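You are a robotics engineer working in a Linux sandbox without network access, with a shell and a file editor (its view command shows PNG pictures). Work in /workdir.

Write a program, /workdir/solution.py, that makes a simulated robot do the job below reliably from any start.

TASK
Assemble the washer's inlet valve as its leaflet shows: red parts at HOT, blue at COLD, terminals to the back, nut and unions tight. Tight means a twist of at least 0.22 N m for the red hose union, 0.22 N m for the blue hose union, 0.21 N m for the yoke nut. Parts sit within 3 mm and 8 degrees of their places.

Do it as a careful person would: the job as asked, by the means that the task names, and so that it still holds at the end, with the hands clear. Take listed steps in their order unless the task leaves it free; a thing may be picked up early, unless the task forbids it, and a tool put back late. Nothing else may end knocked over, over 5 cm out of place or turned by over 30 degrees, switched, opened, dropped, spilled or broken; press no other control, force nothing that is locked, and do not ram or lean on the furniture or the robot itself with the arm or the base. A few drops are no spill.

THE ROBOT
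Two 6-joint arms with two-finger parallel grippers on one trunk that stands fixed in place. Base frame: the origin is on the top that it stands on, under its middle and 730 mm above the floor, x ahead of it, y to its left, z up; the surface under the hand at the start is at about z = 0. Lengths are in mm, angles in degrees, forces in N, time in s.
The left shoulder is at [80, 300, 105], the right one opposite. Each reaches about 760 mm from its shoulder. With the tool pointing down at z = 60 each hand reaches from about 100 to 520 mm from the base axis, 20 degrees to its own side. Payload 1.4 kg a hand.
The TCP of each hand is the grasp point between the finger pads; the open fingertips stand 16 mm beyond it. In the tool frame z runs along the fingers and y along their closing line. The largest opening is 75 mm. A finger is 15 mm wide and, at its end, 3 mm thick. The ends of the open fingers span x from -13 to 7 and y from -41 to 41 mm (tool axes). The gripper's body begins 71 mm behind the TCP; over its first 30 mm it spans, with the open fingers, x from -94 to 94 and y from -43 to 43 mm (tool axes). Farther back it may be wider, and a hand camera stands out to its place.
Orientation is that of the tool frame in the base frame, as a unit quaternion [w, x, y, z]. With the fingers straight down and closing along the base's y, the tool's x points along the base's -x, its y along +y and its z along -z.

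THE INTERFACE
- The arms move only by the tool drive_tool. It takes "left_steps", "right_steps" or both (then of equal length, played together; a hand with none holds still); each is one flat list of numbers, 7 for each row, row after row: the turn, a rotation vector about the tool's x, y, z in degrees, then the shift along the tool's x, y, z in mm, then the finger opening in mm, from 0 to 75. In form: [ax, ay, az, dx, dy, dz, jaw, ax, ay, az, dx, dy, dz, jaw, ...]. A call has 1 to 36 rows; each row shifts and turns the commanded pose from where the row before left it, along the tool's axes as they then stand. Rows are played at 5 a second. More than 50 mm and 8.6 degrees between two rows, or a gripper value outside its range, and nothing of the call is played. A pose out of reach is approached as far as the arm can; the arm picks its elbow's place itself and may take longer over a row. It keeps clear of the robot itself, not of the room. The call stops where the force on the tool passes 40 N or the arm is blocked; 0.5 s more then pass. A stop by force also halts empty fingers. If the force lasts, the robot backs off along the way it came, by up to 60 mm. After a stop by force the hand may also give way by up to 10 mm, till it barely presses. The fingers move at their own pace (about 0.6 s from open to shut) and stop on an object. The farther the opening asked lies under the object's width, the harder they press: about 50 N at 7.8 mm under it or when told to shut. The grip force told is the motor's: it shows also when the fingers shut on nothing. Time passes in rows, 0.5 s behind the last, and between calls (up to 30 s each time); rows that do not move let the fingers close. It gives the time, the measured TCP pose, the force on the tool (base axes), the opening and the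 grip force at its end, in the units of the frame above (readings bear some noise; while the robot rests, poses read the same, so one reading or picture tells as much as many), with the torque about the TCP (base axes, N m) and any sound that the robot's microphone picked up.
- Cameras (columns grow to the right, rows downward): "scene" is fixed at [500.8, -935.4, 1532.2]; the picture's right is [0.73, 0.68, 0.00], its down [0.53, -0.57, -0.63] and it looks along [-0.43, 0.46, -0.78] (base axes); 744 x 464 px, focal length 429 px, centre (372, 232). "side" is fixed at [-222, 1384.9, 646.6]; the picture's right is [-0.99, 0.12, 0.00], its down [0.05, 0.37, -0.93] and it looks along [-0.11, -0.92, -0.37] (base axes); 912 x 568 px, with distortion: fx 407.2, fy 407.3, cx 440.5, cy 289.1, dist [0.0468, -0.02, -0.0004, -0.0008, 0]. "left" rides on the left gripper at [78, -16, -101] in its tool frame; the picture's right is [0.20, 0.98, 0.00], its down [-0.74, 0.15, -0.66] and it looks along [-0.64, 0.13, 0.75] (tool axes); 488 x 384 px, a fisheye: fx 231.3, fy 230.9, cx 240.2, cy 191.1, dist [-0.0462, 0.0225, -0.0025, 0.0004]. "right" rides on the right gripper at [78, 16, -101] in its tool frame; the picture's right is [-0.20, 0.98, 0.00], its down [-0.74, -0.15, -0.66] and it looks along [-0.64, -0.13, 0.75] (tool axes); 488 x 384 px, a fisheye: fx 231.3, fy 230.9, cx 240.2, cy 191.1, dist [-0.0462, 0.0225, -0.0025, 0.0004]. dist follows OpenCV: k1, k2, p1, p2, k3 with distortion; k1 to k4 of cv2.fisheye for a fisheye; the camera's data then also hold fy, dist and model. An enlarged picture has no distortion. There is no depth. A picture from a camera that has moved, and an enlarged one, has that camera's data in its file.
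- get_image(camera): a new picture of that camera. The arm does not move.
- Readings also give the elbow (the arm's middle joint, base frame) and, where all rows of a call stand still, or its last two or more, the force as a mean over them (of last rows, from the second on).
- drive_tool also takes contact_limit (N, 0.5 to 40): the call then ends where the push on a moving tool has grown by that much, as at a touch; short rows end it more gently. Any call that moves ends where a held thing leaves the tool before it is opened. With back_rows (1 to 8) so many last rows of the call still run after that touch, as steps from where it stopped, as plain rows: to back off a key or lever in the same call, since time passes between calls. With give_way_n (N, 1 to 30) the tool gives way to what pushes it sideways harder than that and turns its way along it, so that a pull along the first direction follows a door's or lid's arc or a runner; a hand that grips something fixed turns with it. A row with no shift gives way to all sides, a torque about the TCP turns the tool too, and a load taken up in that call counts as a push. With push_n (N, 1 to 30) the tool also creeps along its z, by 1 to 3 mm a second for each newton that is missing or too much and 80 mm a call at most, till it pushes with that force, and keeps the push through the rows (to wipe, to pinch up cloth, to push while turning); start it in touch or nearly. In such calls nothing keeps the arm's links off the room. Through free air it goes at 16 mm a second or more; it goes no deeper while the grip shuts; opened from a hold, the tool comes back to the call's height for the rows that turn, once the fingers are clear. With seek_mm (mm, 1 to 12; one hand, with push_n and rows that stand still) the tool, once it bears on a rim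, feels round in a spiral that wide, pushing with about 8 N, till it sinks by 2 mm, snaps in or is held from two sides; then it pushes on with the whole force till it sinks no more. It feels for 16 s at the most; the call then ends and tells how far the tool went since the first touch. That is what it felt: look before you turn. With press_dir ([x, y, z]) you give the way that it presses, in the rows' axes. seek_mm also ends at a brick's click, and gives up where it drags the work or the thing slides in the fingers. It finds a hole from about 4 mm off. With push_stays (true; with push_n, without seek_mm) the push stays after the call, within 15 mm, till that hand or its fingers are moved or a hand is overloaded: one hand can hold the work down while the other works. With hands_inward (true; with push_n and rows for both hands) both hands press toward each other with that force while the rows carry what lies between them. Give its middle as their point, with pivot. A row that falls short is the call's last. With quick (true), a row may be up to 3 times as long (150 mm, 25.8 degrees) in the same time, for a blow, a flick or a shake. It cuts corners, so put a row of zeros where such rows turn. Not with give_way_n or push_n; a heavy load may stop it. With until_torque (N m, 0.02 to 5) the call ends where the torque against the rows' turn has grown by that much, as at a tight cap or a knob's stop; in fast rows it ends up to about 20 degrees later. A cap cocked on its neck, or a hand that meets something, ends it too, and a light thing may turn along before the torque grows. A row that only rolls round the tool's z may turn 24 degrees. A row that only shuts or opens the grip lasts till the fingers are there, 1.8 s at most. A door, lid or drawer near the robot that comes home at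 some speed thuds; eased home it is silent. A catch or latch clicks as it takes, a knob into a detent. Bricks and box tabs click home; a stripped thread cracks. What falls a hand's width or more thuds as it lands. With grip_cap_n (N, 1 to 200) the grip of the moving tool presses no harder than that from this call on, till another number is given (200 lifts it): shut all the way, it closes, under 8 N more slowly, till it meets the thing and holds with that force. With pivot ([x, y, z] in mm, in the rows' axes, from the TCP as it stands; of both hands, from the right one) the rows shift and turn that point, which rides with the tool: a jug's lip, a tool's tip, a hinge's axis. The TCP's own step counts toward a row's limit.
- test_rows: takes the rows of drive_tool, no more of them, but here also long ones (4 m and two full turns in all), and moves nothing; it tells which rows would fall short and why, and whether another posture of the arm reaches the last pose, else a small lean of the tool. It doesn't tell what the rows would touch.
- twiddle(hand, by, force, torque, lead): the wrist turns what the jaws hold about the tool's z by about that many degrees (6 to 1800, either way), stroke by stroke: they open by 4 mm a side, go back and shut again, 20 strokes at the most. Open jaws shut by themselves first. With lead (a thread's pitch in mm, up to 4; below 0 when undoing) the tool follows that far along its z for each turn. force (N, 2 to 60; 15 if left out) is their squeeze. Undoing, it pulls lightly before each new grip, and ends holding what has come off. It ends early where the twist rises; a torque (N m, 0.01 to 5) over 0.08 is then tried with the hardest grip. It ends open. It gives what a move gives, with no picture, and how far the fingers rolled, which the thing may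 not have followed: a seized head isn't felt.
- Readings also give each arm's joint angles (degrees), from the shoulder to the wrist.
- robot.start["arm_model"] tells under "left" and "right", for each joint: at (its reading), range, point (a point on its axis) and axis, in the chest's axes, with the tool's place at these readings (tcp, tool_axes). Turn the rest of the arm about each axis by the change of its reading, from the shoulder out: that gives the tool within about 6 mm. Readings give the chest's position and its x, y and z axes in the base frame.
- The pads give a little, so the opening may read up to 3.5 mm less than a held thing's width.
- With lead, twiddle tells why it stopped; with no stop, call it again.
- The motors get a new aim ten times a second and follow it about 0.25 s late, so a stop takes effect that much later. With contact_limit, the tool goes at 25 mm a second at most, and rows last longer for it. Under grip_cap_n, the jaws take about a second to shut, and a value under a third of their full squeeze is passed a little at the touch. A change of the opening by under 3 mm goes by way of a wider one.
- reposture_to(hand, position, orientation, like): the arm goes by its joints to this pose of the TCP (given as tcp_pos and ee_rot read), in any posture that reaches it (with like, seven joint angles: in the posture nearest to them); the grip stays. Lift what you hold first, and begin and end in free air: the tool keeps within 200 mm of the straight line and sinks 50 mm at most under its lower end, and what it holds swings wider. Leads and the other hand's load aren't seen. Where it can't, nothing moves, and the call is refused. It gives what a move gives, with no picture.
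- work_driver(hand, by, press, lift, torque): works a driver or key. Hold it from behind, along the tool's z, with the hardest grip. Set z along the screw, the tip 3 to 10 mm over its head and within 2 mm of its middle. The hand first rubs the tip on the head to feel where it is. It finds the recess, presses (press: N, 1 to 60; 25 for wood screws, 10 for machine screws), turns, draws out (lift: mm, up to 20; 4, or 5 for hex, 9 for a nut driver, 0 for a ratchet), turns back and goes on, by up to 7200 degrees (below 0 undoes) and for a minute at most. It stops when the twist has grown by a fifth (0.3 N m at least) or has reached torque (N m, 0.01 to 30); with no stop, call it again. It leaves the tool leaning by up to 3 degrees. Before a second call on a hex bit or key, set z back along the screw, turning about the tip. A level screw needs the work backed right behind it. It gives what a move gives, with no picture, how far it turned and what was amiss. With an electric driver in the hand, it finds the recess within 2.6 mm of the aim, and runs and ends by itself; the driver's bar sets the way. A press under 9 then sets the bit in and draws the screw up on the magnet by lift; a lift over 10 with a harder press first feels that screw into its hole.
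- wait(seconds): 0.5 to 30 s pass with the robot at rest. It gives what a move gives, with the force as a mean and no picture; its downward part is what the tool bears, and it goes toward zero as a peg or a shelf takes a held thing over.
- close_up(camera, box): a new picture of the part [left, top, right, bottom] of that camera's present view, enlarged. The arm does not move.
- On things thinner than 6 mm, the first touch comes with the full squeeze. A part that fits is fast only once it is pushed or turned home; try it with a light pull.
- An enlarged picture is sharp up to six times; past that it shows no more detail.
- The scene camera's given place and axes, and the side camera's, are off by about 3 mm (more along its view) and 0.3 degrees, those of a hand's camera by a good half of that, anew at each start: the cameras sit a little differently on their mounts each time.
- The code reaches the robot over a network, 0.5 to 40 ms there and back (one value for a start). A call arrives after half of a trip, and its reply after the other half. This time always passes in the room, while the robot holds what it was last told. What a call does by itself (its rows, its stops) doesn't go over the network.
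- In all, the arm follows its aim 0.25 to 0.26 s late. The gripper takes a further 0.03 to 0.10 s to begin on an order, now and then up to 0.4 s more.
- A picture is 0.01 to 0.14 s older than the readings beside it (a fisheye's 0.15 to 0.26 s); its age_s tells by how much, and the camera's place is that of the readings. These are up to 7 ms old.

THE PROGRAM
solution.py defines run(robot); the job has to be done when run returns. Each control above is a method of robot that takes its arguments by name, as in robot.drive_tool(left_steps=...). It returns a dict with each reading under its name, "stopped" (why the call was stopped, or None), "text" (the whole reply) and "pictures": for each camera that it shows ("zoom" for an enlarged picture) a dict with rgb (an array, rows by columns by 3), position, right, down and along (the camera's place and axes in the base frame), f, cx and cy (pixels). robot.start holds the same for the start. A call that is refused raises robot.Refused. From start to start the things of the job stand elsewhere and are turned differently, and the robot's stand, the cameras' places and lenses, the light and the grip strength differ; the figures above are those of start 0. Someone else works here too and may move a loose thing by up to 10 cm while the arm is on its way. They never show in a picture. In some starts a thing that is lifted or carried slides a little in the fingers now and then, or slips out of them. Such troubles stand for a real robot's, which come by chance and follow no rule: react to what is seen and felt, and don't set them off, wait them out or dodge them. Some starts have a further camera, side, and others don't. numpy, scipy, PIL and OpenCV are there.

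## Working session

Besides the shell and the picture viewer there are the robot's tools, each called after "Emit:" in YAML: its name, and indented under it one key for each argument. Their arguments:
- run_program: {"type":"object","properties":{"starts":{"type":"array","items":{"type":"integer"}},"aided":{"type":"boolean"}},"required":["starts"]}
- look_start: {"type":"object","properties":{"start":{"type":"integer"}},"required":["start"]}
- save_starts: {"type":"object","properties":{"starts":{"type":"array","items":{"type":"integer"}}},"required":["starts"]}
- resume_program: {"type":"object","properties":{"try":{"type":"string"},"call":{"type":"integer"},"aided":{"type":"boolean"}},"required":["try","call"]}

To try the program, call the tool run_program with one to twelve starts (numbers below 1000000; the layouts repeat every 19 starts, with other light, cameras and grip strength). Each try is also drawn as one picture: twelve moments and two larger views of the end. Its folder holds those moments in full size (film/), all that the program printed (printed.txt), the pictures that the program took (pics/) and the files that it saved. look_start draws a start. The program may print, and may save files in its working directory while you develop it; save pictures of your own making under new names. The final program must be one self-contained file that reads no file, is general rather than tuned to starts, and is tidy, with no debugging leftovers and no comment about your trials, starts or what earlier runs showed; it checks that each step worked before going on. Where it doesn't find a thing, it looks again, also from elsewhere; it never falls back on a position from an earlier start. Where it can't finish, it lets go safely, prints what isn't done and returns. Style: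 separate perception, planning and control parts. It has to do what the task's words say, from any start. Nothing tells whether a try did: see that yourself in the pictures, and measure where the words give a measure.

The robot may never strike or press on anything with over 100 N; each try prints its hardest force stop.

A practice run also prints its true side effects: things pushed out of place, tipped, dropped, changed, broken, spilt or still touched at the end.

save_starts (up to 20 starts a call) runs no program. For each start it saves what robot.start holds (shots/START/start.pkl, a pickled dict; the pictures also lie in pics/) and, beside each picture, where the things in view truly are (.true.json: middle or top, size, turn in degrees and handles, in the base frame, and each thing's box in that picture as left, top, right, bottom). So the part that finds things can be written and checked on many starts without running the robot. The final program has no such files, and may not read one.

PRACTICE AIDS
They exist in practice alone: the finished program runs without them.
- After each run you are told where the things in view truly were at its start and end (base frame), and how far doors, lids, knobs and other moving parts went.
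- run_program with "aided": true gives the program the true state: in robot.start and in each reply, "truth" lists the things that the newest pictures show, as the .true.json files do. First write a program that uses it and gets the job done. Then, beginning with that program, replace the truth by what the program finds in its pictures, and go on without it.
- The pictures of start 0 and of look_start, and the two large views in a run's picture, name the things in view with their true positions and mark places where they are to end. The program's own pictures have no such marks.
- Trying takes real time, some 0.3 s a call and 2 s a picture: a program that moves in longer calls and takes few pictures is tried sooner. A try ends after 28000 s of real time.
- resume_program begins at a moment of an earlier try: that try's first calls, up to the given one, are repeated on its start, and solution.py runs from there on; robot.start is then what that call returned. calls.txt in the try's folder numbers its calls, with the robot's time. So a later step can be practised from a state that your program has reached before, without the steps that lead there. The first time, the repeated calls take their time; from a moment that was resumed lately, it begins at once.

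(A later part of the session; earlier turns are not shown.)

```bash
cd /workdir; cat src/j_arm.py src/k_scout.py
```

```text
# =============================================================================
# Control: one arm with its gripper and camera
# =============================================================================

class Trouble(Exception):
    """Something did not come off."""


class Arm:
    """Its tool poses are true ones: read poses set right by the calibration and by a local correction."""

    def __init__(self, robot, name, calibration):
        self.robot, self.name, self.side, self.calibration = robot, name, SIDES[name], calibration
        self.reading, self.jaw, self.correction = robot.start, WIDE_OPEN, np.eye(4)
        self.load, self.load_pose, self.load_width = None, None, 0.0
        self.first_picture = robot.start['pictures'][name]
        self.lens = Lens.of(self.first_picture)
        self.mount = camera_mount(self.first_picture, self.read_pose, self.opening)

    def read(self, what):
        return np.asarray(self.reading[f'{self.name}_{what}'], float)

    @property
    def read_pose(self):
        return pose(self.read('tcp_pos'), Rotation.from_quat(np.roll(self.read('ee_rot'), -1)).as_matrix())

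    @property
    def q(self):
        return joints(self.side, self.read_pose)

    @property
    def tool(self):
        return self.tool_at(self.q)

    @property
    def opening(self):
        return float(self.read('gripper_width'))

    def twist_about(self, axis):
        """The torque on the tool about an upright axis, in N m."""
        lever = (self.tool - axis)[:3, 3] / 1000
        return (self.read('ft_torque') + np.cross(lever, self.read('contact_force')))[2]

    def tool_at(self, q):
        return self.correction @ self.calibration.tool(self.side, q)

    def readings_for(self, tool):
        return self.calibration.readings(self.side, inverse(self.correction) @ tool)

    def load_cloud(self):
        """Points on the part in the hand, in the tool frame."""
        return np.zeros((0, 3)) if self.load is None else apply(self.load_pose, self.load.kind.cloud)

    def hand(self):
        return [(fingers(self.opening, margin=0.5), self.tool), (PALM, self.tool)]

    def body(self):
        return self.hand() + [(CAMERAS[self.side], self.tool), (links(self.side, self.q), np.eye(4))]

    def sees(self, tools, points):
        """For each tool pose, which points are well inside the picture and clear of the fingers."""
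        view = View.whole(self.first_picture, self.mount, [(fingers(self.jaw, margin=2), np.eye(4)), (PALM, np.eye(4))])
        view.valid = cv2.erode(view.valid, np.ones((25, 25)), borderValue=0)
        return view.shows(apply(inverse(tools), points).reshape(-1, 3)).reshape(len(tools), -1)

    def close_up(self, point, width):
        """An enlarged view that spans about this many mm around a point."""
        camera = self.tool @ self.mount
        local = apply(inverse(camera), point)
        half = np.clip(self.lens.f[0] * np.arctan(width / 2 / norm(local)), 41, 150)
        aside = self.lens.project(local) - self.lens.centre
        middle = self.lens.centre + unit(aside) * min(norm(aside), 265 - 1.2 * half)
        middle = np.clip(middle, half, np.array(self.first_picture['rgb'].shape[1::-1]) - half)
        reply = self.robot.close_up(camera=self.name, box=[int(v) for v in (*(middle - half), *(middle + half))])
        return View.enlarged(reply['pictures']['zoom'], camera, self.hand())

    def play(self, path, **options):
        """Plays one row for each set of joint readings in the path. Tells what stopped it, if anything."""
        poses = forward(self.side, np.vstack([self.q, path]))
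        steps = inverse(poses[:-1]) @ poses[1:]
        rows = np.c_[rotation_vector(steps[:, :3, :3]), steps[:, :3, 3], np.full(len(steps), self.jaw)].round(4)
        for first in range(0, len(rows), 36):
            steps = {f'{self.name}_steps': rows[first:first + 36].ravel().tolist()}
            self.reading = self.robot.drive_tool(**steps, **options)
            if self.load:
                self.load.pose = self.tool @ self.load_pose
                if self.opening < self.load_width - 6:
                    self.load = None
                    raise Trouble('it slipped out of the fingers')
            if self.reading['stopped']:
                return self.reading['stopped']
        return None

    def rows_along(self, way, stride, sweep=8.0):
        """Joint readings along way(shares), no more than stride mm and sweep degrees apart."""
        poses = forward(self.side, way(np.linspace(0, 1, 33)))
        steps = difference(poses[1:], poses[:-1])
        count = int(32 * max(norm(steps[:, :3]).max() / stride, norm(steps[:, 3:]).max() / sweep)) + 1
        return way(np.linspace(0, 1, count + 1)[1:])

    def travel(self, stops):
        path, here = [], self.q
        for stop in stops:
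            path += [*self.rows_along(lambda shares: here + np.outer(shares, stop - here), 45), stop]
            here = stop
        return self.play(path)

    def follow(self, tools_at, stride, sweep=8.0, rest=1, **options):
        """Moves the tool along the poses tools_at(shares), and rests for some rows."""
        path = self.rows_along(lambda shares: self.readings_for(tools_at(shares)), stride, sweep)
        if joint_room(path).min() < min(joint_room(self.q), 0) - 0.5:
            raise Trouble('a move is out of reach')
        return self.play([*path] + [path[-1]] * rest, **options)

    def line(self, goal, stride=20, **options):
        """Moves the tool straight to a pose."""
        start = self.tool
        step = difference(goal, start)
        return self.follow(lambda shares: nudged(start, np.outer(shares, step)), stride, **options)

    def swivel(self, axis, degrees, lift=0.0, **options):
        """Turns the tool about an upright axis; the lift comes early on."""
        start = inverse(axis) @ self.tool
        return self.follow(lambda shares: raised(axis @ spin(degrees * shares) @ start, lift * np.minimum(5 * shares, 1)),
                           20, **options)

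    def settle(self, goal, within, tries=4, **options):
        """Repeats a short move until the readings show the tool close to a pose."""
        for _ in range(tries):
            off = difference(goal, self.tool)
            if norm(off[:3] * [1, 1, 0.6]) < within and norm(off[3:]) < 1.2:
                return
            self.line(goal, **options)

    def pushing(self, force):
        """The options that make a move press straight down."""
        lower = inverse(self.read_pose) @ forward(self.side, self.readings_for(raised(self.tool, -10)))
        return {'push_n': force, 'press_dir': unit(lower[:3, 3]).tolist()}

    def press(self, force):
        self.play([self.q] * 5, **self.pushing(force))

    def rise(self, height):
        """Draws the tool up between its finger pads' planes, as far as the arm reaches."""
        start = self.tool
        path = self.rows_along(lambda shares: within_limits(self.readings_for(backed_off(start, height * shares[:, None]))), 15)
        return self.play([*path, path[-1]])

    def squeeze(self, force):
        self.jaw = 0.0
        self.play([self.q] * 2, grip_cap_n=force)

    def take(self, part, load_pose):
        self.load, self.load_pose, self.load_width = part, load_pose, self.opening

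    def let_go(self, opening):
        self.jaw, self.load = min(opening, WIDE_OPEN), None
        self.play([self.q], grip_cap_n=200)


class Station:
    """The two arms at the bench, and their moves through free space."""

    PARKED = np.array([25.0, -20, 105, 70, 0, 0])

    def __init__(self, robot):
        self.calibration, self.bench, self.watcher = Calibration(), None, None
        self.arms = [Arm(robot, name, self.calibration) for name in SIDES]

    def other(self, arm):
        return self.arms[arm is self.arms[0]]

    def relief(self, arm):
        """All that an arm and its load have to keep clear of."""
        shapes = self.bench.shapes(without=arm.load) if self.bench else [(STAND, np.eye(4))]
        return Relief(shapes + self.other(arm).body())

    def go(self, arm, tool):
        if self.watcher is arm:
            self.watcher = None
        goal = arm.readings_for(tool)
        stops = plan_route(arm, goal, self.relief(arm)) if joint_room(goal) > -1 else None
        if stops is None:
            raise Trouble('there is no clear way')
        stopped = arm.travel(stops)
        if stopped:
            raise Trouble(stopped)

    def park(self, arm):
        q = self.PARKED * [arm.side, 1, 1, 1, 1, 1]
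        if norm(arm.q - q) > 8:
            self.go(arm, arm.tool_at(q))

    def post(self, arm):
        """Takes an arm to where it watches the other's work at the valve."""
        if self.watcher is not arm:
            arm.jaw, arm.correction = 10.0, np.eye(4)
            tool = watch_post(arm, self.bench.valve, Relief(self.bench.fixtures()))
            if tool is None:
                raise Trouble('there is no place to watch the valve from')
            if norm(difference(tool, arm.tool)) > 10:
                self.go(arm, tool)


# =============================================================================
# Control: looking for things and at them
# =============================================================================

SURE, TRUSTED = 0.35, 0.45


class Scout:
    """Takes the cameras to where they are needed, and keeps the bench up to date with what they see."""

    def __init__(self, station):
        self.station, self.lost = station, set()

    @property
    def bench(self):
        return self.station.bench

    def get_bearings(self):
        """Finds the valve with each arm, and learns that arm's errors from views in many postures."""
        station, calibration = self.station, self.station.calibration
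        for arm in station.arms:
            fit = self.seek_valve(arm)
            calibration.learn(arm.side, arm.q, fit)
            station.bench = Bench(calibration.valve)
            tools = lookouts(arm, calibration.valve[:3, 3], [200, 240, 290], [-70, -35, 0, 35, 70], [0, 12, 25], [-20, 0, 20])
            for tool in varied(arm, tools[usable(arm, tools, station.relief(arm), 18) & (tools[:, 2, 3] > 135)], 7):
                station.go(arm, tool)
                view = arm.close_up(calibration.valve[:3, 3], 230)
                fit = best_fit(VALVE, calibration.valve, [view], doubt(8, 2.5), 0.7, (8, 4, 2, 1, 0.6))
                if fit.score > 0.5:
                    calibration.learn(arm.side, arm.q, fit)
            station.bench = Bench(calibration.valve)
            station.park(arm)

    def seek_valve(self, arm):
        middle = self.bench.valve[:3, 3] if self.bench else np.array([380.0, 0.0, VALVE_TOP])
        for x, y in ((0, 0), (0, 80), (0, -80), (-60, 40), (-60, -40), (0, 170), (0, -170), (-120, 100), (-120, -100)):
            point = middle + [x, y, 0]
            tools = lookouts(arm, point, [330, 290], [0], [12, 24])
            for tool in tools[usable(arm, tools, self.station.relief(arm))][:1]:
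                self.station.go(arm, tool)
                fit = find_valve(arm.close_up(point, 360))
                if fit:
                    return fit
        raise Trouble('the valve is not to be found')

    def search(self, kinds, near=None):
        """Looks for missing parts of some kinds: first round a place, then on the board and ever farther off it."""
        points = search_points(self.bench, 180)
        areas = [] if near is None else [points[norm((points - near)[:, :2]) < radius] for radius in (50, 140)]
        for area in [*areas, search_points(self.bench, 80), points]:
            self.survey(area, lambda: not set(kinds) & set(self.bench.missing(TRUSTED)))
            if not set(kinds) & set(self.bench.missing()):
                return

    def survey(self, points, enough):
        """Looks at all the points that can be seen, or till there is enough."""
        station, worth = self.station, np.ones(len(points))
        for arm in sorted(station.arms, key=lambda arm: -arm.side * points[:, 1].sum()):
            other = station.other(arm)
            own = norm(points - arm_base(arm.side)) < norm(points - arm_base(other.side)) + 30
            if worth @ own < 1 or enough():
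                continue
            station.park(other)
            arm.jaw, arm.correction = 10.0, np.eye(4)
            for _ in range(10):
                tool, gain = plan_look(arm, points[own], worth[own], station.relief(arm), self.high_things(arm))
                if gain < 1.2 or enough():
                    break
                station.go(arm, tool)
                self.look_round(arm, points, worth, own)

    def high_things(self, arm):
        return self.station.other(arm).body() + [(STAND, np.eye(4)), (self.bench.assembly(), self.bench.valve)]

    def look_round(self, arm, points, worth, own):
        """Examines enlarged views of the points that are in sight, and takes the worth off them."""
        blockers = self.high_things(arm) + [(links(arm.side, arm.q), np.eye(4))]
        camera = arm.tool @ arm.mount
        sighted = in_plain_view(camera[:3, 3], points) & arm.sees(arm.tool[None], points)[0]
        wanted = sighted & own & View.whole(arm.first_picture, camera, blockers).shows(points) & (worth > 0)
        tried = []
        while wanted.sum() > 1:
            near = norm(points[wanted, None] - points[wanted]) < 110
            middle = points[wanted][near[near.sum(1).argmax()]].mean(0)
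            view = arm.close_up(middle, 260)
            self.examine(arm, view, middle, points, self.bench.missing(TRUSTED), tried)
            view = view.behind(blockers)
            seen = sighted & np.all([view.shows(points + [*shift, 0]) for shift in 12 * np.r_[np.eye(2), -np.eye(2)]], 0)
            worth[wanted & (norm(points - middle) < 110)] *= 0.3
            worth[seen] = 0
            wanted &= ~seen & (norm(points - middle) >= 110)

    def examine(self, arm, view, middle, area, sought, tried):
        """Takes a closer look at each unknown thing that a view shows in an area, and enters the parts among them."""
        bench, arms = self.bench, self.station.other(arm).body() + [(links(arm.side, arm.q), np.eye(4))]
        for point in unexplained(view.behind(arms), middle, bench):
            far = view.eye + (point - view.eye) * view.eye[2] / (view.eye[2] - point[2])
            on_valve = not view.behind([(VALVE, bench.valve)]).shows(far[None])[0]
            kinds = [kind for kind in sought if not on_valve or kind in self.lost and kind in bench.missing()]
            known = [(thing.kind.shape, thing.pose) for thing in bench.things]
            if (not kinds or norm((area - point)[:, :2]).min() > 25 or any(norm(point - other) < 14 for other in tried)
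                    or not view.behind(known).shows(far + 6 * np.r_[np.eye(3), -np.eye(3)]).all()
                    or not arm.sees(arm.tool[None], point[None]).all()):
                continue
            tried.append(point)
            found = recognise(arm.close_up(point, 100).behind(arms), point, kinds, bench, known)
            if found:
                bench.enter(found)

    def confirm(self, arm, part):
        """Finds a part anew from over its place, and any unknown thing beside it."""
        bench, middle = self.bench, part.middle
        view = arm.close_up(middle, 100 + part.kind.shape.radius)
        others = [(thing.kind.shape, thing.pose) for thing in bench.things if thing is not part] + [(VALVE, bench.valve)]
        found = recognise(view, middle, [part.kind], bench, others, [part.pose], leeway=40)
        if found is None:
            raise Trouble('it is not where it was')
        part.pose, part.trust = part.kind.respun(found.pose, part.pose), max(part.trust, found.trust)
        self.examine(arm, view, middle, middle + 40 * np.r_[np.eye(3), -np.eye(3)], KINDS, [])

    def find_again(self, part, step):
        """Finds a part after a mishap: over its seat if it was near that, else wherever it has got to."""
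        bench, station, place = self.bench, self.station, part.middle
        if norm((place - bench.seat(step)[:3, 3])[:2]) < 25:
            arm = min(station.arms, key=lambda arm: norm(arm.tool[:3, 3] - place))
            self.look_at_seat(arm, step)
            last = part.pose
            for guess in (bench.seat(step) @ spin(heading((inverse(bench.valve) @ last)[:3, 0])), last):
                part.pose = guess
                if self.measure_at_valve(arm, part, doubt((2, 2, 4), 6), 0.45):
                    return
        bench.forget([thing for thing in bench.things if thing is part or not thing.step and norm(thing.middle - place) < 50])
        self.lost.add(part.kind)
        self.search([part.kind], place)

    def look_at_seat(self, arm, step):
        station, point = self.station, self.bench.seat(step)[:3, 3]
        station.post(station.other(arm))
        arm.jaw = WIDE_OPEN
        tools = lookouts(arm, point, [220, 250], [-70, -35, 0, 35, 70], [0, 12, 25])
        tools = tools[usable(arm, tools, station.relief(arm)) & arm.sees(tools, point[None])[:, 0]]
        if len(tools):
            station.go(arm, varied(arm, tools, 1)[0])

    def measure(self, arm, part, covariance):
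        """Sets a part's pose right by a close view. Tells whether it was there."""
        view = arm.close_up(part.middle, part.kind.shape.radius * 2.4 + 25).behind(self.bench.shapes(without=part))
        return self.adopt(part, best_fit(part.kind.shape, part.pose, [view], covariance, 0.8), SURE)

    @staticmethod
    def adopt(part, fit, least):
        if fit.score < least:
            return False
        part.pose = fit.pose
        return True

    def anchored_view(self, arm, part, width):
        """A close view of a part at the valve, after setting the arm right by what it sees of the valve."""
        station, bench = self.station, self.bench
        view = arm.close_up(part.middle, max(width, part.kind.shape.radius * 2.4)).behind(station.other(arm).body())
        around = view.behind([(part.kind.shape, part.pose)])
        fit = Fit(bench.assembly(part), bench.valve, [around], doubt(1.5, 0.3), (3, 1.5, 0.8, 0.5))
        if fit.score < 0.5:
            wider = best_fit(bench.assembly(part), bench.valve, [around], doubt((6, 6, 1.5), (0.3, 0.3, 3)), 1, (3, 1.5, 0.8, 0.5))
            fit = wider if wider.score > max(fit.score + 0.05, SURE) else fit
        off = difference(fit.pose, bench.valve)
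        if station.watcher is arm and (norm(off[:2]) > 1.5 or abs(off[5]) > 0.8):
            bench.move_valve(nudged(bench.valve, off * [1, 1, 0, 0, 0, 1]))
        correction = bench.valve @ inverse(fit.pose)
        arm.correction, view.camera = correction @ arm.correction, correction @ view.camera
        return view

    def views_at_valve(self, worker, part):
        """A close view of a part at the valve from each hand."""
        station, watcher = self.station, self.station.other(worker)
        station.post(watcher)
        views = [self.anchored_view(watcher, part, 150), self.anchored_view(worker, part, 110)][::-1]
        station.watcher = watcher
        load = [] if worker.load in (None, part) else [(worker.load.kind.shape, worker.tool @ worker.load_pose)]
        for view in views:
            view.blockers = worker.body() + watcher.body() + load
        return views

    def measure_at_valve(self, worker, part, covariance, least=SURE):
        """Sets a part's pose right by a view from each hand. Tells whether it was there."""
        views = [view.behind([(self.bench.assembly(part), self.bench.valve)]) for view in self.views_at_valve(worker, part)]
        if worker.load is part:
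            part.pose = worker.tool @ worker.load_pose
        found = self.adopt(part, best_fit(part.kind.shape, part.pose, views, covariance, 0.7), least)
        if worker.load is part:
            worker.load_pose = inverse(worker.tool) @ part.pose
        return found
```

```bash
cd /workdir; cat src/l_hands.py src/m_job.py; cat dev/tail_log.py dev/x6.py
```

```text
# =============================================================================
# Control: picking, fitting and screwing
# =============================================================================

TIGHTNESS = 2.0


class Hands:
    """The moves that touch parts. Each raises Trouble unless it is seen or felt to have worked."""

    def __init__(self, station, scout):
        self.station, self.scout = station, scout

    @property
    def bench(self):
        return self.station.bench

    def pick(self, part, transfer, lift):
        """Takes up a part that the hand hovers over."""
        arm, hold, grip = transfer[:3]
        if norm(difference(backed_off(part.pose @ grip, 7), arm.tool)[3:]) > 10:
            self.station.go(arm, hover(arm, part.pose @ grip))
            self.scout.confirm(arm, part)
        arm.jaw = roomy_opening(arm, part.pose @ grip, hold.width, Relief(self.bench.shapes(without=part)))
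        arm.line(backed_off(part.pose @ grip, 30))
        for _ in range(3):
            arm.line(backed_off(part.pose @ grip, 7), stride=12, rest=3)
            expected = part.middle
            if not self.scout.measure(arm, part, doubt((2.5, 2.5, 1.5), (0.5, 0.5, 3) if tilt(part.pose) < 3 else 2.5)):
                raise Trouble('it is not where it was')
            if norm(part.middle - expected) < 3:
                break
        arm.line(part.pose @ grip, contact_limit=12)
        arm.settle(part.pose @ grip, 0.8, contact_limit=12)
        arm.squeeze(hold.squeeze)
        if not hold.width - 5 < arm.opening < hold.width + 3.5:
            raise Trouble('the grip failed')
        slid = difference(inverse(arm.tool) @ part.pose, inverse(grip)) * [1, 0, 1, 0, 1, 0]
        arm.take(part, nudged(inverse(grip), slid))
        arm.rise(lift)
        self.check_load(arm)

    @staticmethod
    def play_in_hand(arm):
        """How a part may have shifted between the finger pads."""
        return doubt((1.5, 0.3, 1.5), (1, 5, 1), arm.tool)

    def check_load(self, arm):
        if not self.scout.measure(arm, arm.load, self.play_in_hand(arm)):
            raise Trouble('it is not in the hand as it should be')
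        arm.load_pose = inverse(arm.tool) @ arm.load.pose

    def set_down(self, arm, tool):
        """Puts the part in the hand on the board, with the tool at about this pose."""
        self.station.go(arm, raised(tool, 8))
        arm.line(raised(tool, -6), stride=3, contact_limit=7)
        arm.press(3)
        if tilt(arm.load.pose) < arm.load.kind.tipping:
            arm.load.pose = upright(arm.load.pose)
        arm.let_go(arm.opening + 12)
        arm.rise(40)

    def free(self, arm):
        """Empties a hand without harm, and takes it up."""
        if arm.load:
            arm.rise(45)
            tool = plan_set_down(arm, self.bench, self.station.relief(arm))
            if tool is None:
                raise Trouble('there is no place to put it down')
            self.station.park(self.station.other(arm))
            self.set_down(arm, tool)
        elif arm.tool[2, 3] < 140:
            arm.let_go(max(arm.jaw, arm.opening + 10))
            arm.rise(40)

    def bring(self, step, transfer):
        self.station.go(transfer.arm, raised(transfer.goal @ inverse(transfer.arm.load_pose), step.entry + 10))

    def aim(self, arm, step, height):
        """The tool pose that has the part in the hand on its way in at some height, turned no more than it has to be."""
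        place, period = self.bench.way_in(step, height), step.kind.period
        spun = heading((inverse(place) @ upright(arm.load.pose))[:3, 0])
        return place @ spin(spun if period < 90 else spun - wrap(spun, period)) @ inverse(arm.load_pose)

    def insert(self, step, transfer):
        """Brings the part in the hand down onto its seat, or onto its thread."""
        arm, part = transfer.arm, transfer.arm.load
        for _ in range(7):
            if not self.scout.measure_at_valve(arm, part, self.play_in_hand(arm) + doubt(1, 1)):
                raise Trouble('it is not in the hand as it should be')
            height = min(difference(part.pose, self.bench.seat(step))[2], step.entry)
            if height < step.drop + step.thread + 1.5:
                return
            for gap in (6, 4, 2.2, 0.8):
                goal = self.aim(arm, step, height + gap)
                arm.line(goal)
                if gap < 6 and norm(difference(arm.tool, goal)[:2]) < 0.4:
                    break
            goal = self.aim(arm, step, step.drop or step.thread - 3)
            arm.line(goal, stride=4, contact_limit=min(15, 2 * transfer.hold.squeeze))
            if not step.drop:
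                arm.press(7)
        raise Trouble('it does not go in')

    def withdraw(self, step, transfer):
        arm, top = transfer.arm, self.bench.seat(step)[2, 3] + step.kind.height
        arm.let_go(transfer.hold.width + JAW_PLAY + 3)
        arm.rise(max(top - apply(arm.tool, fingers(arm.jaw).vertices)[:, 2].min(), 0) + 15)

    def screw(self, part, step, transfer):
        """Turns a part down its thread, stroke by stroke, until it is tight."""
        arm, stroke, bench = transfer.arm, transfer.stroke, self.bench
        start = spin(heading((inverse(bench.seat(step)) @ transfer.goal)[:3, 0]))
        height = difference(part.pose, bench.seat(step))[2]
        for number in range(int((step.thread + 5) / step.pitch * 360 / stroke)):
            if arm.load is None:
                part.pose = raised(bench.seat(step) @ start, height)
                if number % 3 == 1 and self.scout.measure_at_valve(arm, part, doubt((0.5, 0.5, 1.5), (1, 1, 6))):
                    height = difference(part.pose, bench.seat(step))[2]
                arm.settle(raised(bench.seat(step) @ start, height) @ transfer.grip, 1.0)
                arm.squeeze(transfer.hold.squeeze)
                arm.take(part, inverse(transfer.grip))
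            if self.turn_down(arm, step, stroke, height < 1 + step.pitch * stroke / 360):
                return
            height -= step.pitch * stroke / 360
            arm.let_go(transfer.hold.width + STROKE_PLAY)
            back = difference(bench.seat(step) @ start @ transfer.grip, arm.tool)[5] % 360
            arm.swivel(bench.seat(step), back if back < 270 else back - 360, lift=6, until_torque=0.3)
        raise Trouble('it does not get tight')

    def turn_down(self, arm, step, stroke, gently):
        """One clockwise stroke. Tells whether it made the part tight."""
        seat, start = self.bench.seat(step), arm.tool

        def left():
            return stroke - (20 - difference(arm.tool, start)[5]) % 360 + 20

        for _ in range(8):
            if left() > 4:
                arm.swivel(seat, -left(), sweep=4 if gently else 8, rest=0, until_torque=0.2, **arm.pushing(4))
            for _ in range(12 if left() > 4 else 0):
                arm.swivel(seat, -2.5, rest=2, **arm.pushing(8))
                if arm.twist_about(seat) > step.twist * TIGHTNESS:
                    return True
                if arm.twist_about(seat) < 0.13 or left() < 4:
                    break
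        return False
# =============================================================================
# The job
# =============================================================================

class Job:
    """Works through the leaflet's steps in their order, and gets over mishaps."""

    MOST_MISHAPS = 7

    def __init__(self, robot):
        self.station = Station(robot)
        self.scout = Scout(self.station)
        self.hands = Hands(self.station, self.scout)
        self.part, self.mishaps = None, Counter()

    @property
    def bench(self):
        return self.station.bench

    def do(self):
        self.scout.get_bearings()
        self.scout.survey(search_points(self.bench, 80), lambda: not self.bench.missing(TRUSTED))
        muddled = False
        while step := self.bench.next_step():
            try:
                if muddled:
                    self.recover(step)
                muddled = False
                self.install(step)
            except Trouble as trouble:
                print(f'{step.name}: {trouble}')
                self.mishaps[step], muddled = self.mishaps[step] + 1, True
                if self.mishaps[step] > self.MOST_MISHAPS:
                    return

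    def install(self, step):
        bench, hands = self.bench, self.hands
        part = self.part = self.choose(step)
        if step.thread or not bench.is_seated(part, step):
            if bench.is_seated(part, step, step.thread):
                transfer = self.return_to_thread(part, step)
            else:
                transfer = self.fetch(part, step)
                hands.bring(step, transfer)
                self.check_base(step, transfer.arm)
                hands.insert(step, transfer)
            if step.thread:
                hands.screw(part, step, transfer)
            hands.withdraw(step, transfer)
            part.pose = bench.seat(step) @ spin(heading((inverse(bench.valve) @ part.pose)[:3, 0]))
            if not (self.scout.measure_at_valve(transfer.arm, part, doubt(1.5, 3)) and bench.is_seated(part, step)):
                raise Trouble('it does not sit in its place')
        part.step, self.part = step, None

    def check_base(self, step, arm):
        """Makes sure that the part which this step's part goes onto is still in its place."""
        base = step.onto and self.bench.fitted(step.onto)
        if base and not (self.scout.measure_at_valve(arm, base, doubt(1, 2)) and self.bench.is_seated(base, step.onto)):
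            base.step, self.part = None, base
            raise Trouble(f'the {base.kind.name} under it is out of place')

    def choose(self, step):
        """The loose part to use for a step: one that is at the seat already, else the one most to the seat's side."""
        if not self.bench.candidates(step.kind):
            self.scout.search([step.kind])
        if not self.bench.candidates(step.kind):
            raise Trouble('the part is not to be found')
        seat = self.bench.seat(step)[:3, 3]
        return min(self.bench.candidates(step.kind),
                   key=lambda part: (norm((part.middle - seat)[:2]) > 25, -part.middle[1] * step.seat[1, 3]))

    def plan(self, part, step, favourite=None):
        relief = Relief(self.bench.shapes(without=part))
        transfer = plan_transfer(self.station.arms, self.bench, part, step, relief, self.mishaps[step], favourite)
        if transfer is None:
            raise Trouble('there is no way to take it')
        return transfer

    def hover_over(self, part, transfer):
        """Gets the other arm out of the way, and takes the planned one over a part."""
        arm, other = transfer.arm, self.station.other(transfer.arm)
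        if transfer.final and (part.middle - self.bench.valve[:3, 3])[1] * other.side < 60:
            self.station.post(other)
        else:
            self.station.park(other)
        arm.jaw, arm.correction = WIDE_OPEN, np.eye(4)
        self.station.go(arm, hover(arm, part.pose @ transfer.grip))

    def fetch(self, part, step):
        """Gets a part into a hand in a grip that can seat it, by way of the board if need be."""
        for _ in range(6):
            first = self.plan(part, step)
            self.hover_over(part, first)
            seen = part.pose
            self.scout.confirm(first.arm, part)
            transfer = self.plan(part, step, first.arm)
            if (transfer.arm, transfer.final) != (first.arm, first.final) or np.abs(difference(part.pose, seen)).max() > 12:
                continue
            at_valve = norm((part.middle - self.bench.seat(step)[:3, 3])[:2]) < 25
            self.hands.pick(part, transfer, step.entry + 10 if at_valve else 25)
            if transfer.final:
                return transfer
            self.station.park(self.station.other(transfer.arm))
            self.hands.set_down(transfer.arm, transfer.goal @ inverse(transfer.arm.load_pose))
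        raise Trouble('it cannot be brought into the right grip')

    def return_to_thread(self, part, step):
        part.pose = upright(part.pose)
        transfer = self.plan(part, step)
        part.pose = raised(transfer.goal, difference(part.pose, transfer.goal)[2])
        self.hover_over(part, transfer)
        self.scout.views_at_valve(transfer.arm, part)
        transfer.arm.jaw = transfer.hold.width + STROKE_PLAY
        return transfer

    def recover(self, step):
        """Frees the hands, and finds out where the part in work is now."""
        for arm in self.station.arms:
            if arm.load and self.bench.is_seated(arm.load, step, step.thread):
                arm.let_go(arm.opening + JAW_PLAY)
            self.hands.free(arm)
        if self.part in self.bench.things:
            self.scout.find_again(self.part, step)

    def finish(self):
        """Leaves the hands empty and clear, and tells what is not done."""
        for arm in self.station.arms:
            try:
                self.hands.free(arm)
                self.station.park(arm)
            except Trouble as trouble:
                print(f'{arm.name} arm: {trouble}')
        undone = [step.name for step in STEPS if not (self.bench and self.bench.fitted(step))]
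        print('Not done: ' + ', '.join(undone) if undone else 'The valve is assembled.')


def run(robot):
    job = Job(robot)
    try:
        job.do()
    except (Trouble, robot.Refused) as trouble:
        print(f'Stopped: {trouble}')
    job.finish()


# ---- development only ----
import pickle, time, traceback
np.set_printoptions(precision=2, suppress=True, linewidth=170)
LOG, NCALL, CALLS, STACK, T0 = [], [0], [], ['-'], time.time()
say, OUT = print, open('out.txt', 'w')
def print(*a): say(*a, file=OUT, flush=True)
class Spy:
    def __init__(s, robot):
        s.robot, s.start, s.Refused, s.base, s.t = robot, robot.start, robot.Refused, 0, 0
        s.truth = robot.start.get('truth', []); SPY.append(s)
    def __getattr__(s, name):
        def call(**kw):
            NCALL[0] += 1
            s.last = r = getattr(s.robot, name)(**kw)
            if 't' in r: s.t = r['t']
            if 'pictures' in r and r['pictures']: s.truth = r.get('truth', [])
            if r.get('stopped'): print('      [%d] stopped:' % (s.base + NCALL[0]), 'touch' if 'as much as was asked' in r['stopped'] else r['stopped'][:110])
            lines = [l for l in r.get('text', '').split('\n') if not l.startswith(('left_', 'right_', 't:', 'chest')) and 'joints allow' not in l and l != r.get('stopped')]
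            if lines and name not in ('get_image', 'close_up'): print('      [%d]' % (s.base + NCALL[0]), name, ' | '.join(lines)[:300])
            return r
        return call
SPY, STATION = [], []
def info(arm): return f"F {arm.read('contact_force')} M {arm.read('ft_torque')} w {arm.opening} ff {arm.read('finger_force')}"
def wrap_method(cls, name, after=None, before=None, tag=False):
    method = getattr(cls, name)
    def wrapped(self, *a, **k):
        if tag: STACK.append(name)
        try:
            state = before(self, *a, **k) if before else None
            r = method(self, *a, **k)
            if after: after(self, r, state, *a, **k)
            return r
        finally:
            if tag: STACK.pop()
    setattr(cls, name, wrapped)
def _picture(arm, v, _, *a):
    data = dict(list(arm.robot.last['pictures'].values())[0])
    data['rgb'] = cv2.imencode('.png', np.ascontiguousarray(data['rgb']), [cv2.IMWRITE_PNG_COMPRESSION, 1])[1]
    b = STATION[0].bench; o = STATION[0].other(arm)
    LOG.append(dict(tag=STACK[-1], data=data, side=arm.side, q=arm.q, opening=arm.opening, mount=arm.mount, tool=arm.tool, call=NCALL[0], t=arm.robot.t,
                    other=(o.q, o.tool, o.opening), valve=b and b.valve, board=b and b.board, truth=arm.robot.last.get('truth'), args=a, fits=[],
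                    things=b and [(t.kind.name, t.pose, t.step and STEPS.index(t.step)) for t in b.things]))
    v.index = len(LOG) - 1
wrap_method(Arm, 'close_up', _picture)
wrap_method(Station, '__init__', lambda s, *a: STATION.append(s))
def _line(arm, r, _, goal, *a, **k):
    if STACK[-1] in ('insert', 'set_down', 'screw') or k.get('contact_limit'): print('     line', STACK[-1], difference(arm.tool, goal), info(arm))
wrap_method(Arm, 'line', _line)
wrap_method(Arm, 'squeeze', lambda arm, *a: print('     shut', info(arm)))
wrap_method(Arm, 'swivel', lambda arm, r, T, axis, deg, **k: print('     swivel', round(deg, 1), '->', round(difference(arm.tool, T)[5], 1), 'twist', round(arm.twist_about(axis), 2), info(arm), arm.load and difference(arm.load.pose, axis)[:3]), lambda arm, *a, **k: arm.tool)
_best_fit = best_fit
def best_fit(shape, guess, views, *a):
    f = _best_fit(shape, guess, views, *a)
    name = ([k.name for k in KINDS if k.shape is shape] + ['valve'])[0]
    idx = [getattr(v, 'index', -1) for v in views]
    print('    fit', STACK[-1], name, idx, round(f.score, 2), difference(f.pose, guess))
    for v in views:
        if hasattr(v, 'index'): LOG[v.index]['fits'].append((name, f.pose, v.camera, f.score, idx))
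    return f
_recognise = recognise
def recognise(view, point, kinds, bench, known, hints=(), leeway=10):
    t = time.time(); f = _recognise(view, point, kinds, bench, known, hints, leeway); r = f and (f.kind, f.pose); e = LOG[view.index]; e['found'] = r and (r[0].name, r[1]); e['kinds'] = [k.name for k in kinds]; e['hints'] = hints
    if r: e['fits'].append((r[0].name, r[1], view.camera, f.trust, [view.index]))
    print('    recognise', view.index, point.round(), r and (r[0].name, r[1][:3, 3].round(1), round(tilt(r[1])), round(float(e['fits'][-1][3]), 2)), f'{time.time() - t:.1f}s')
    return f
def _anch(self, arm, part, width, f=Scout.anchored_view):
    c, V = arm.correction, self.bench.valve; v = f(self, arm, part, width)
    print('    anchor', arm.name, v.index, difference(arm.correction @ inverse(c) @ V, V), 'VALVE MOVED %s' % difference(self.bench.valve, V) if V is not self.bench.valve else '')
    return v
Scout.anchored_view = _anch
for _n in ('get_bearings', 'survey', 'examine', 'confirm', 'find_again'): wrap_method(Scout, _n, tag=True)
for _n in ('install', 'check_base', 'recover'): wrap_method(Job, _n, tag=True)
for _n in ('pick', 'check_load', 'set_down', 'insert', 'withdraw', 'screw'): wrap_method(Hands, _n, tag=True)
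def clock(): return f'call {NCALL[0]} t {SPY[0].t} real {time.time() - T0:.0f} cpu {time.process_time():.0f} pics {len(LOG)}'
def dump(**more):
    pickle.dump(dict(log=LOG, **more), open('log.pkl', 'wb'))
def true_state(*names):
    V = STATION[0].bench.valve
    print('    TRUE', [(t['name'], t['centre'], t['yaw'], t['tilt'], t['foot_top_z']) for t in SPY[0].truth if t['name'] in names and norm(np.array(t['centre']) - V[:3, 3]) < 100])
def _head(job, step): print('==', step.name, clock()); dump()
def _foot(job, r, _, step): print('   seated at', difference(job.bench.fitted(step).pose, job.bench.seat(step))); true_state(step.kind.name, 'valve body')
wrap_method(Job, 'install', _foot, _head)
wrap_method(Job, 'plan', lambda job, tr, _, part, *a: print('   plan', tr.arm.name, 'final' if tr.final else 'staging', 'at', part.pose[:3, 3].round(), 'tilt', round(tilt(part.pose)), 'lean', round(180 - tilt(tr.grip)), 'stroke', tr.stroke, tr.arm.readings_for(part.pose @ tr.grip).round(), tr.arm.readings_for(tr.goal @ tr.grip).round()))
wrap_method(Arm, 'press', lambda arm, r, T, f: print('     press', difference(arm.tool, T)[:3], info(arm)), lambda arm, f: arm.tool)
wrap_method(Scout, 'survey', lambda s, *a: print('   survey done; missing', [k.name for k in s.bench.missing().elements()], len(s.bench.things), clock()))
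def _probe(hands, r, _, part, step, tr):
    arm = tr.arm; STACK.append('probe')
    for k in range(TODO.get('probe', 0)):
        arm.swivel(hands.bench.seat(step), -2.5, rest=2, **arm.pushing(8))
        if arm.twist_about(hands.bench.seat(step)) > 1.3: break
    STACK.pop()
wrap_method(Hands, 'screw', _probe)
_run = run
def run(robot):
    if 'steps' in TODO: Bench.next_step = lambda self: next((STEPS[i] for i in TODO['steps'] if not self.fitted(STEPS[i])), None)
    try: _run(Spy(robot))
    except Exception: print(traceback.format_exc())
    print('end', clock()); dump()
```

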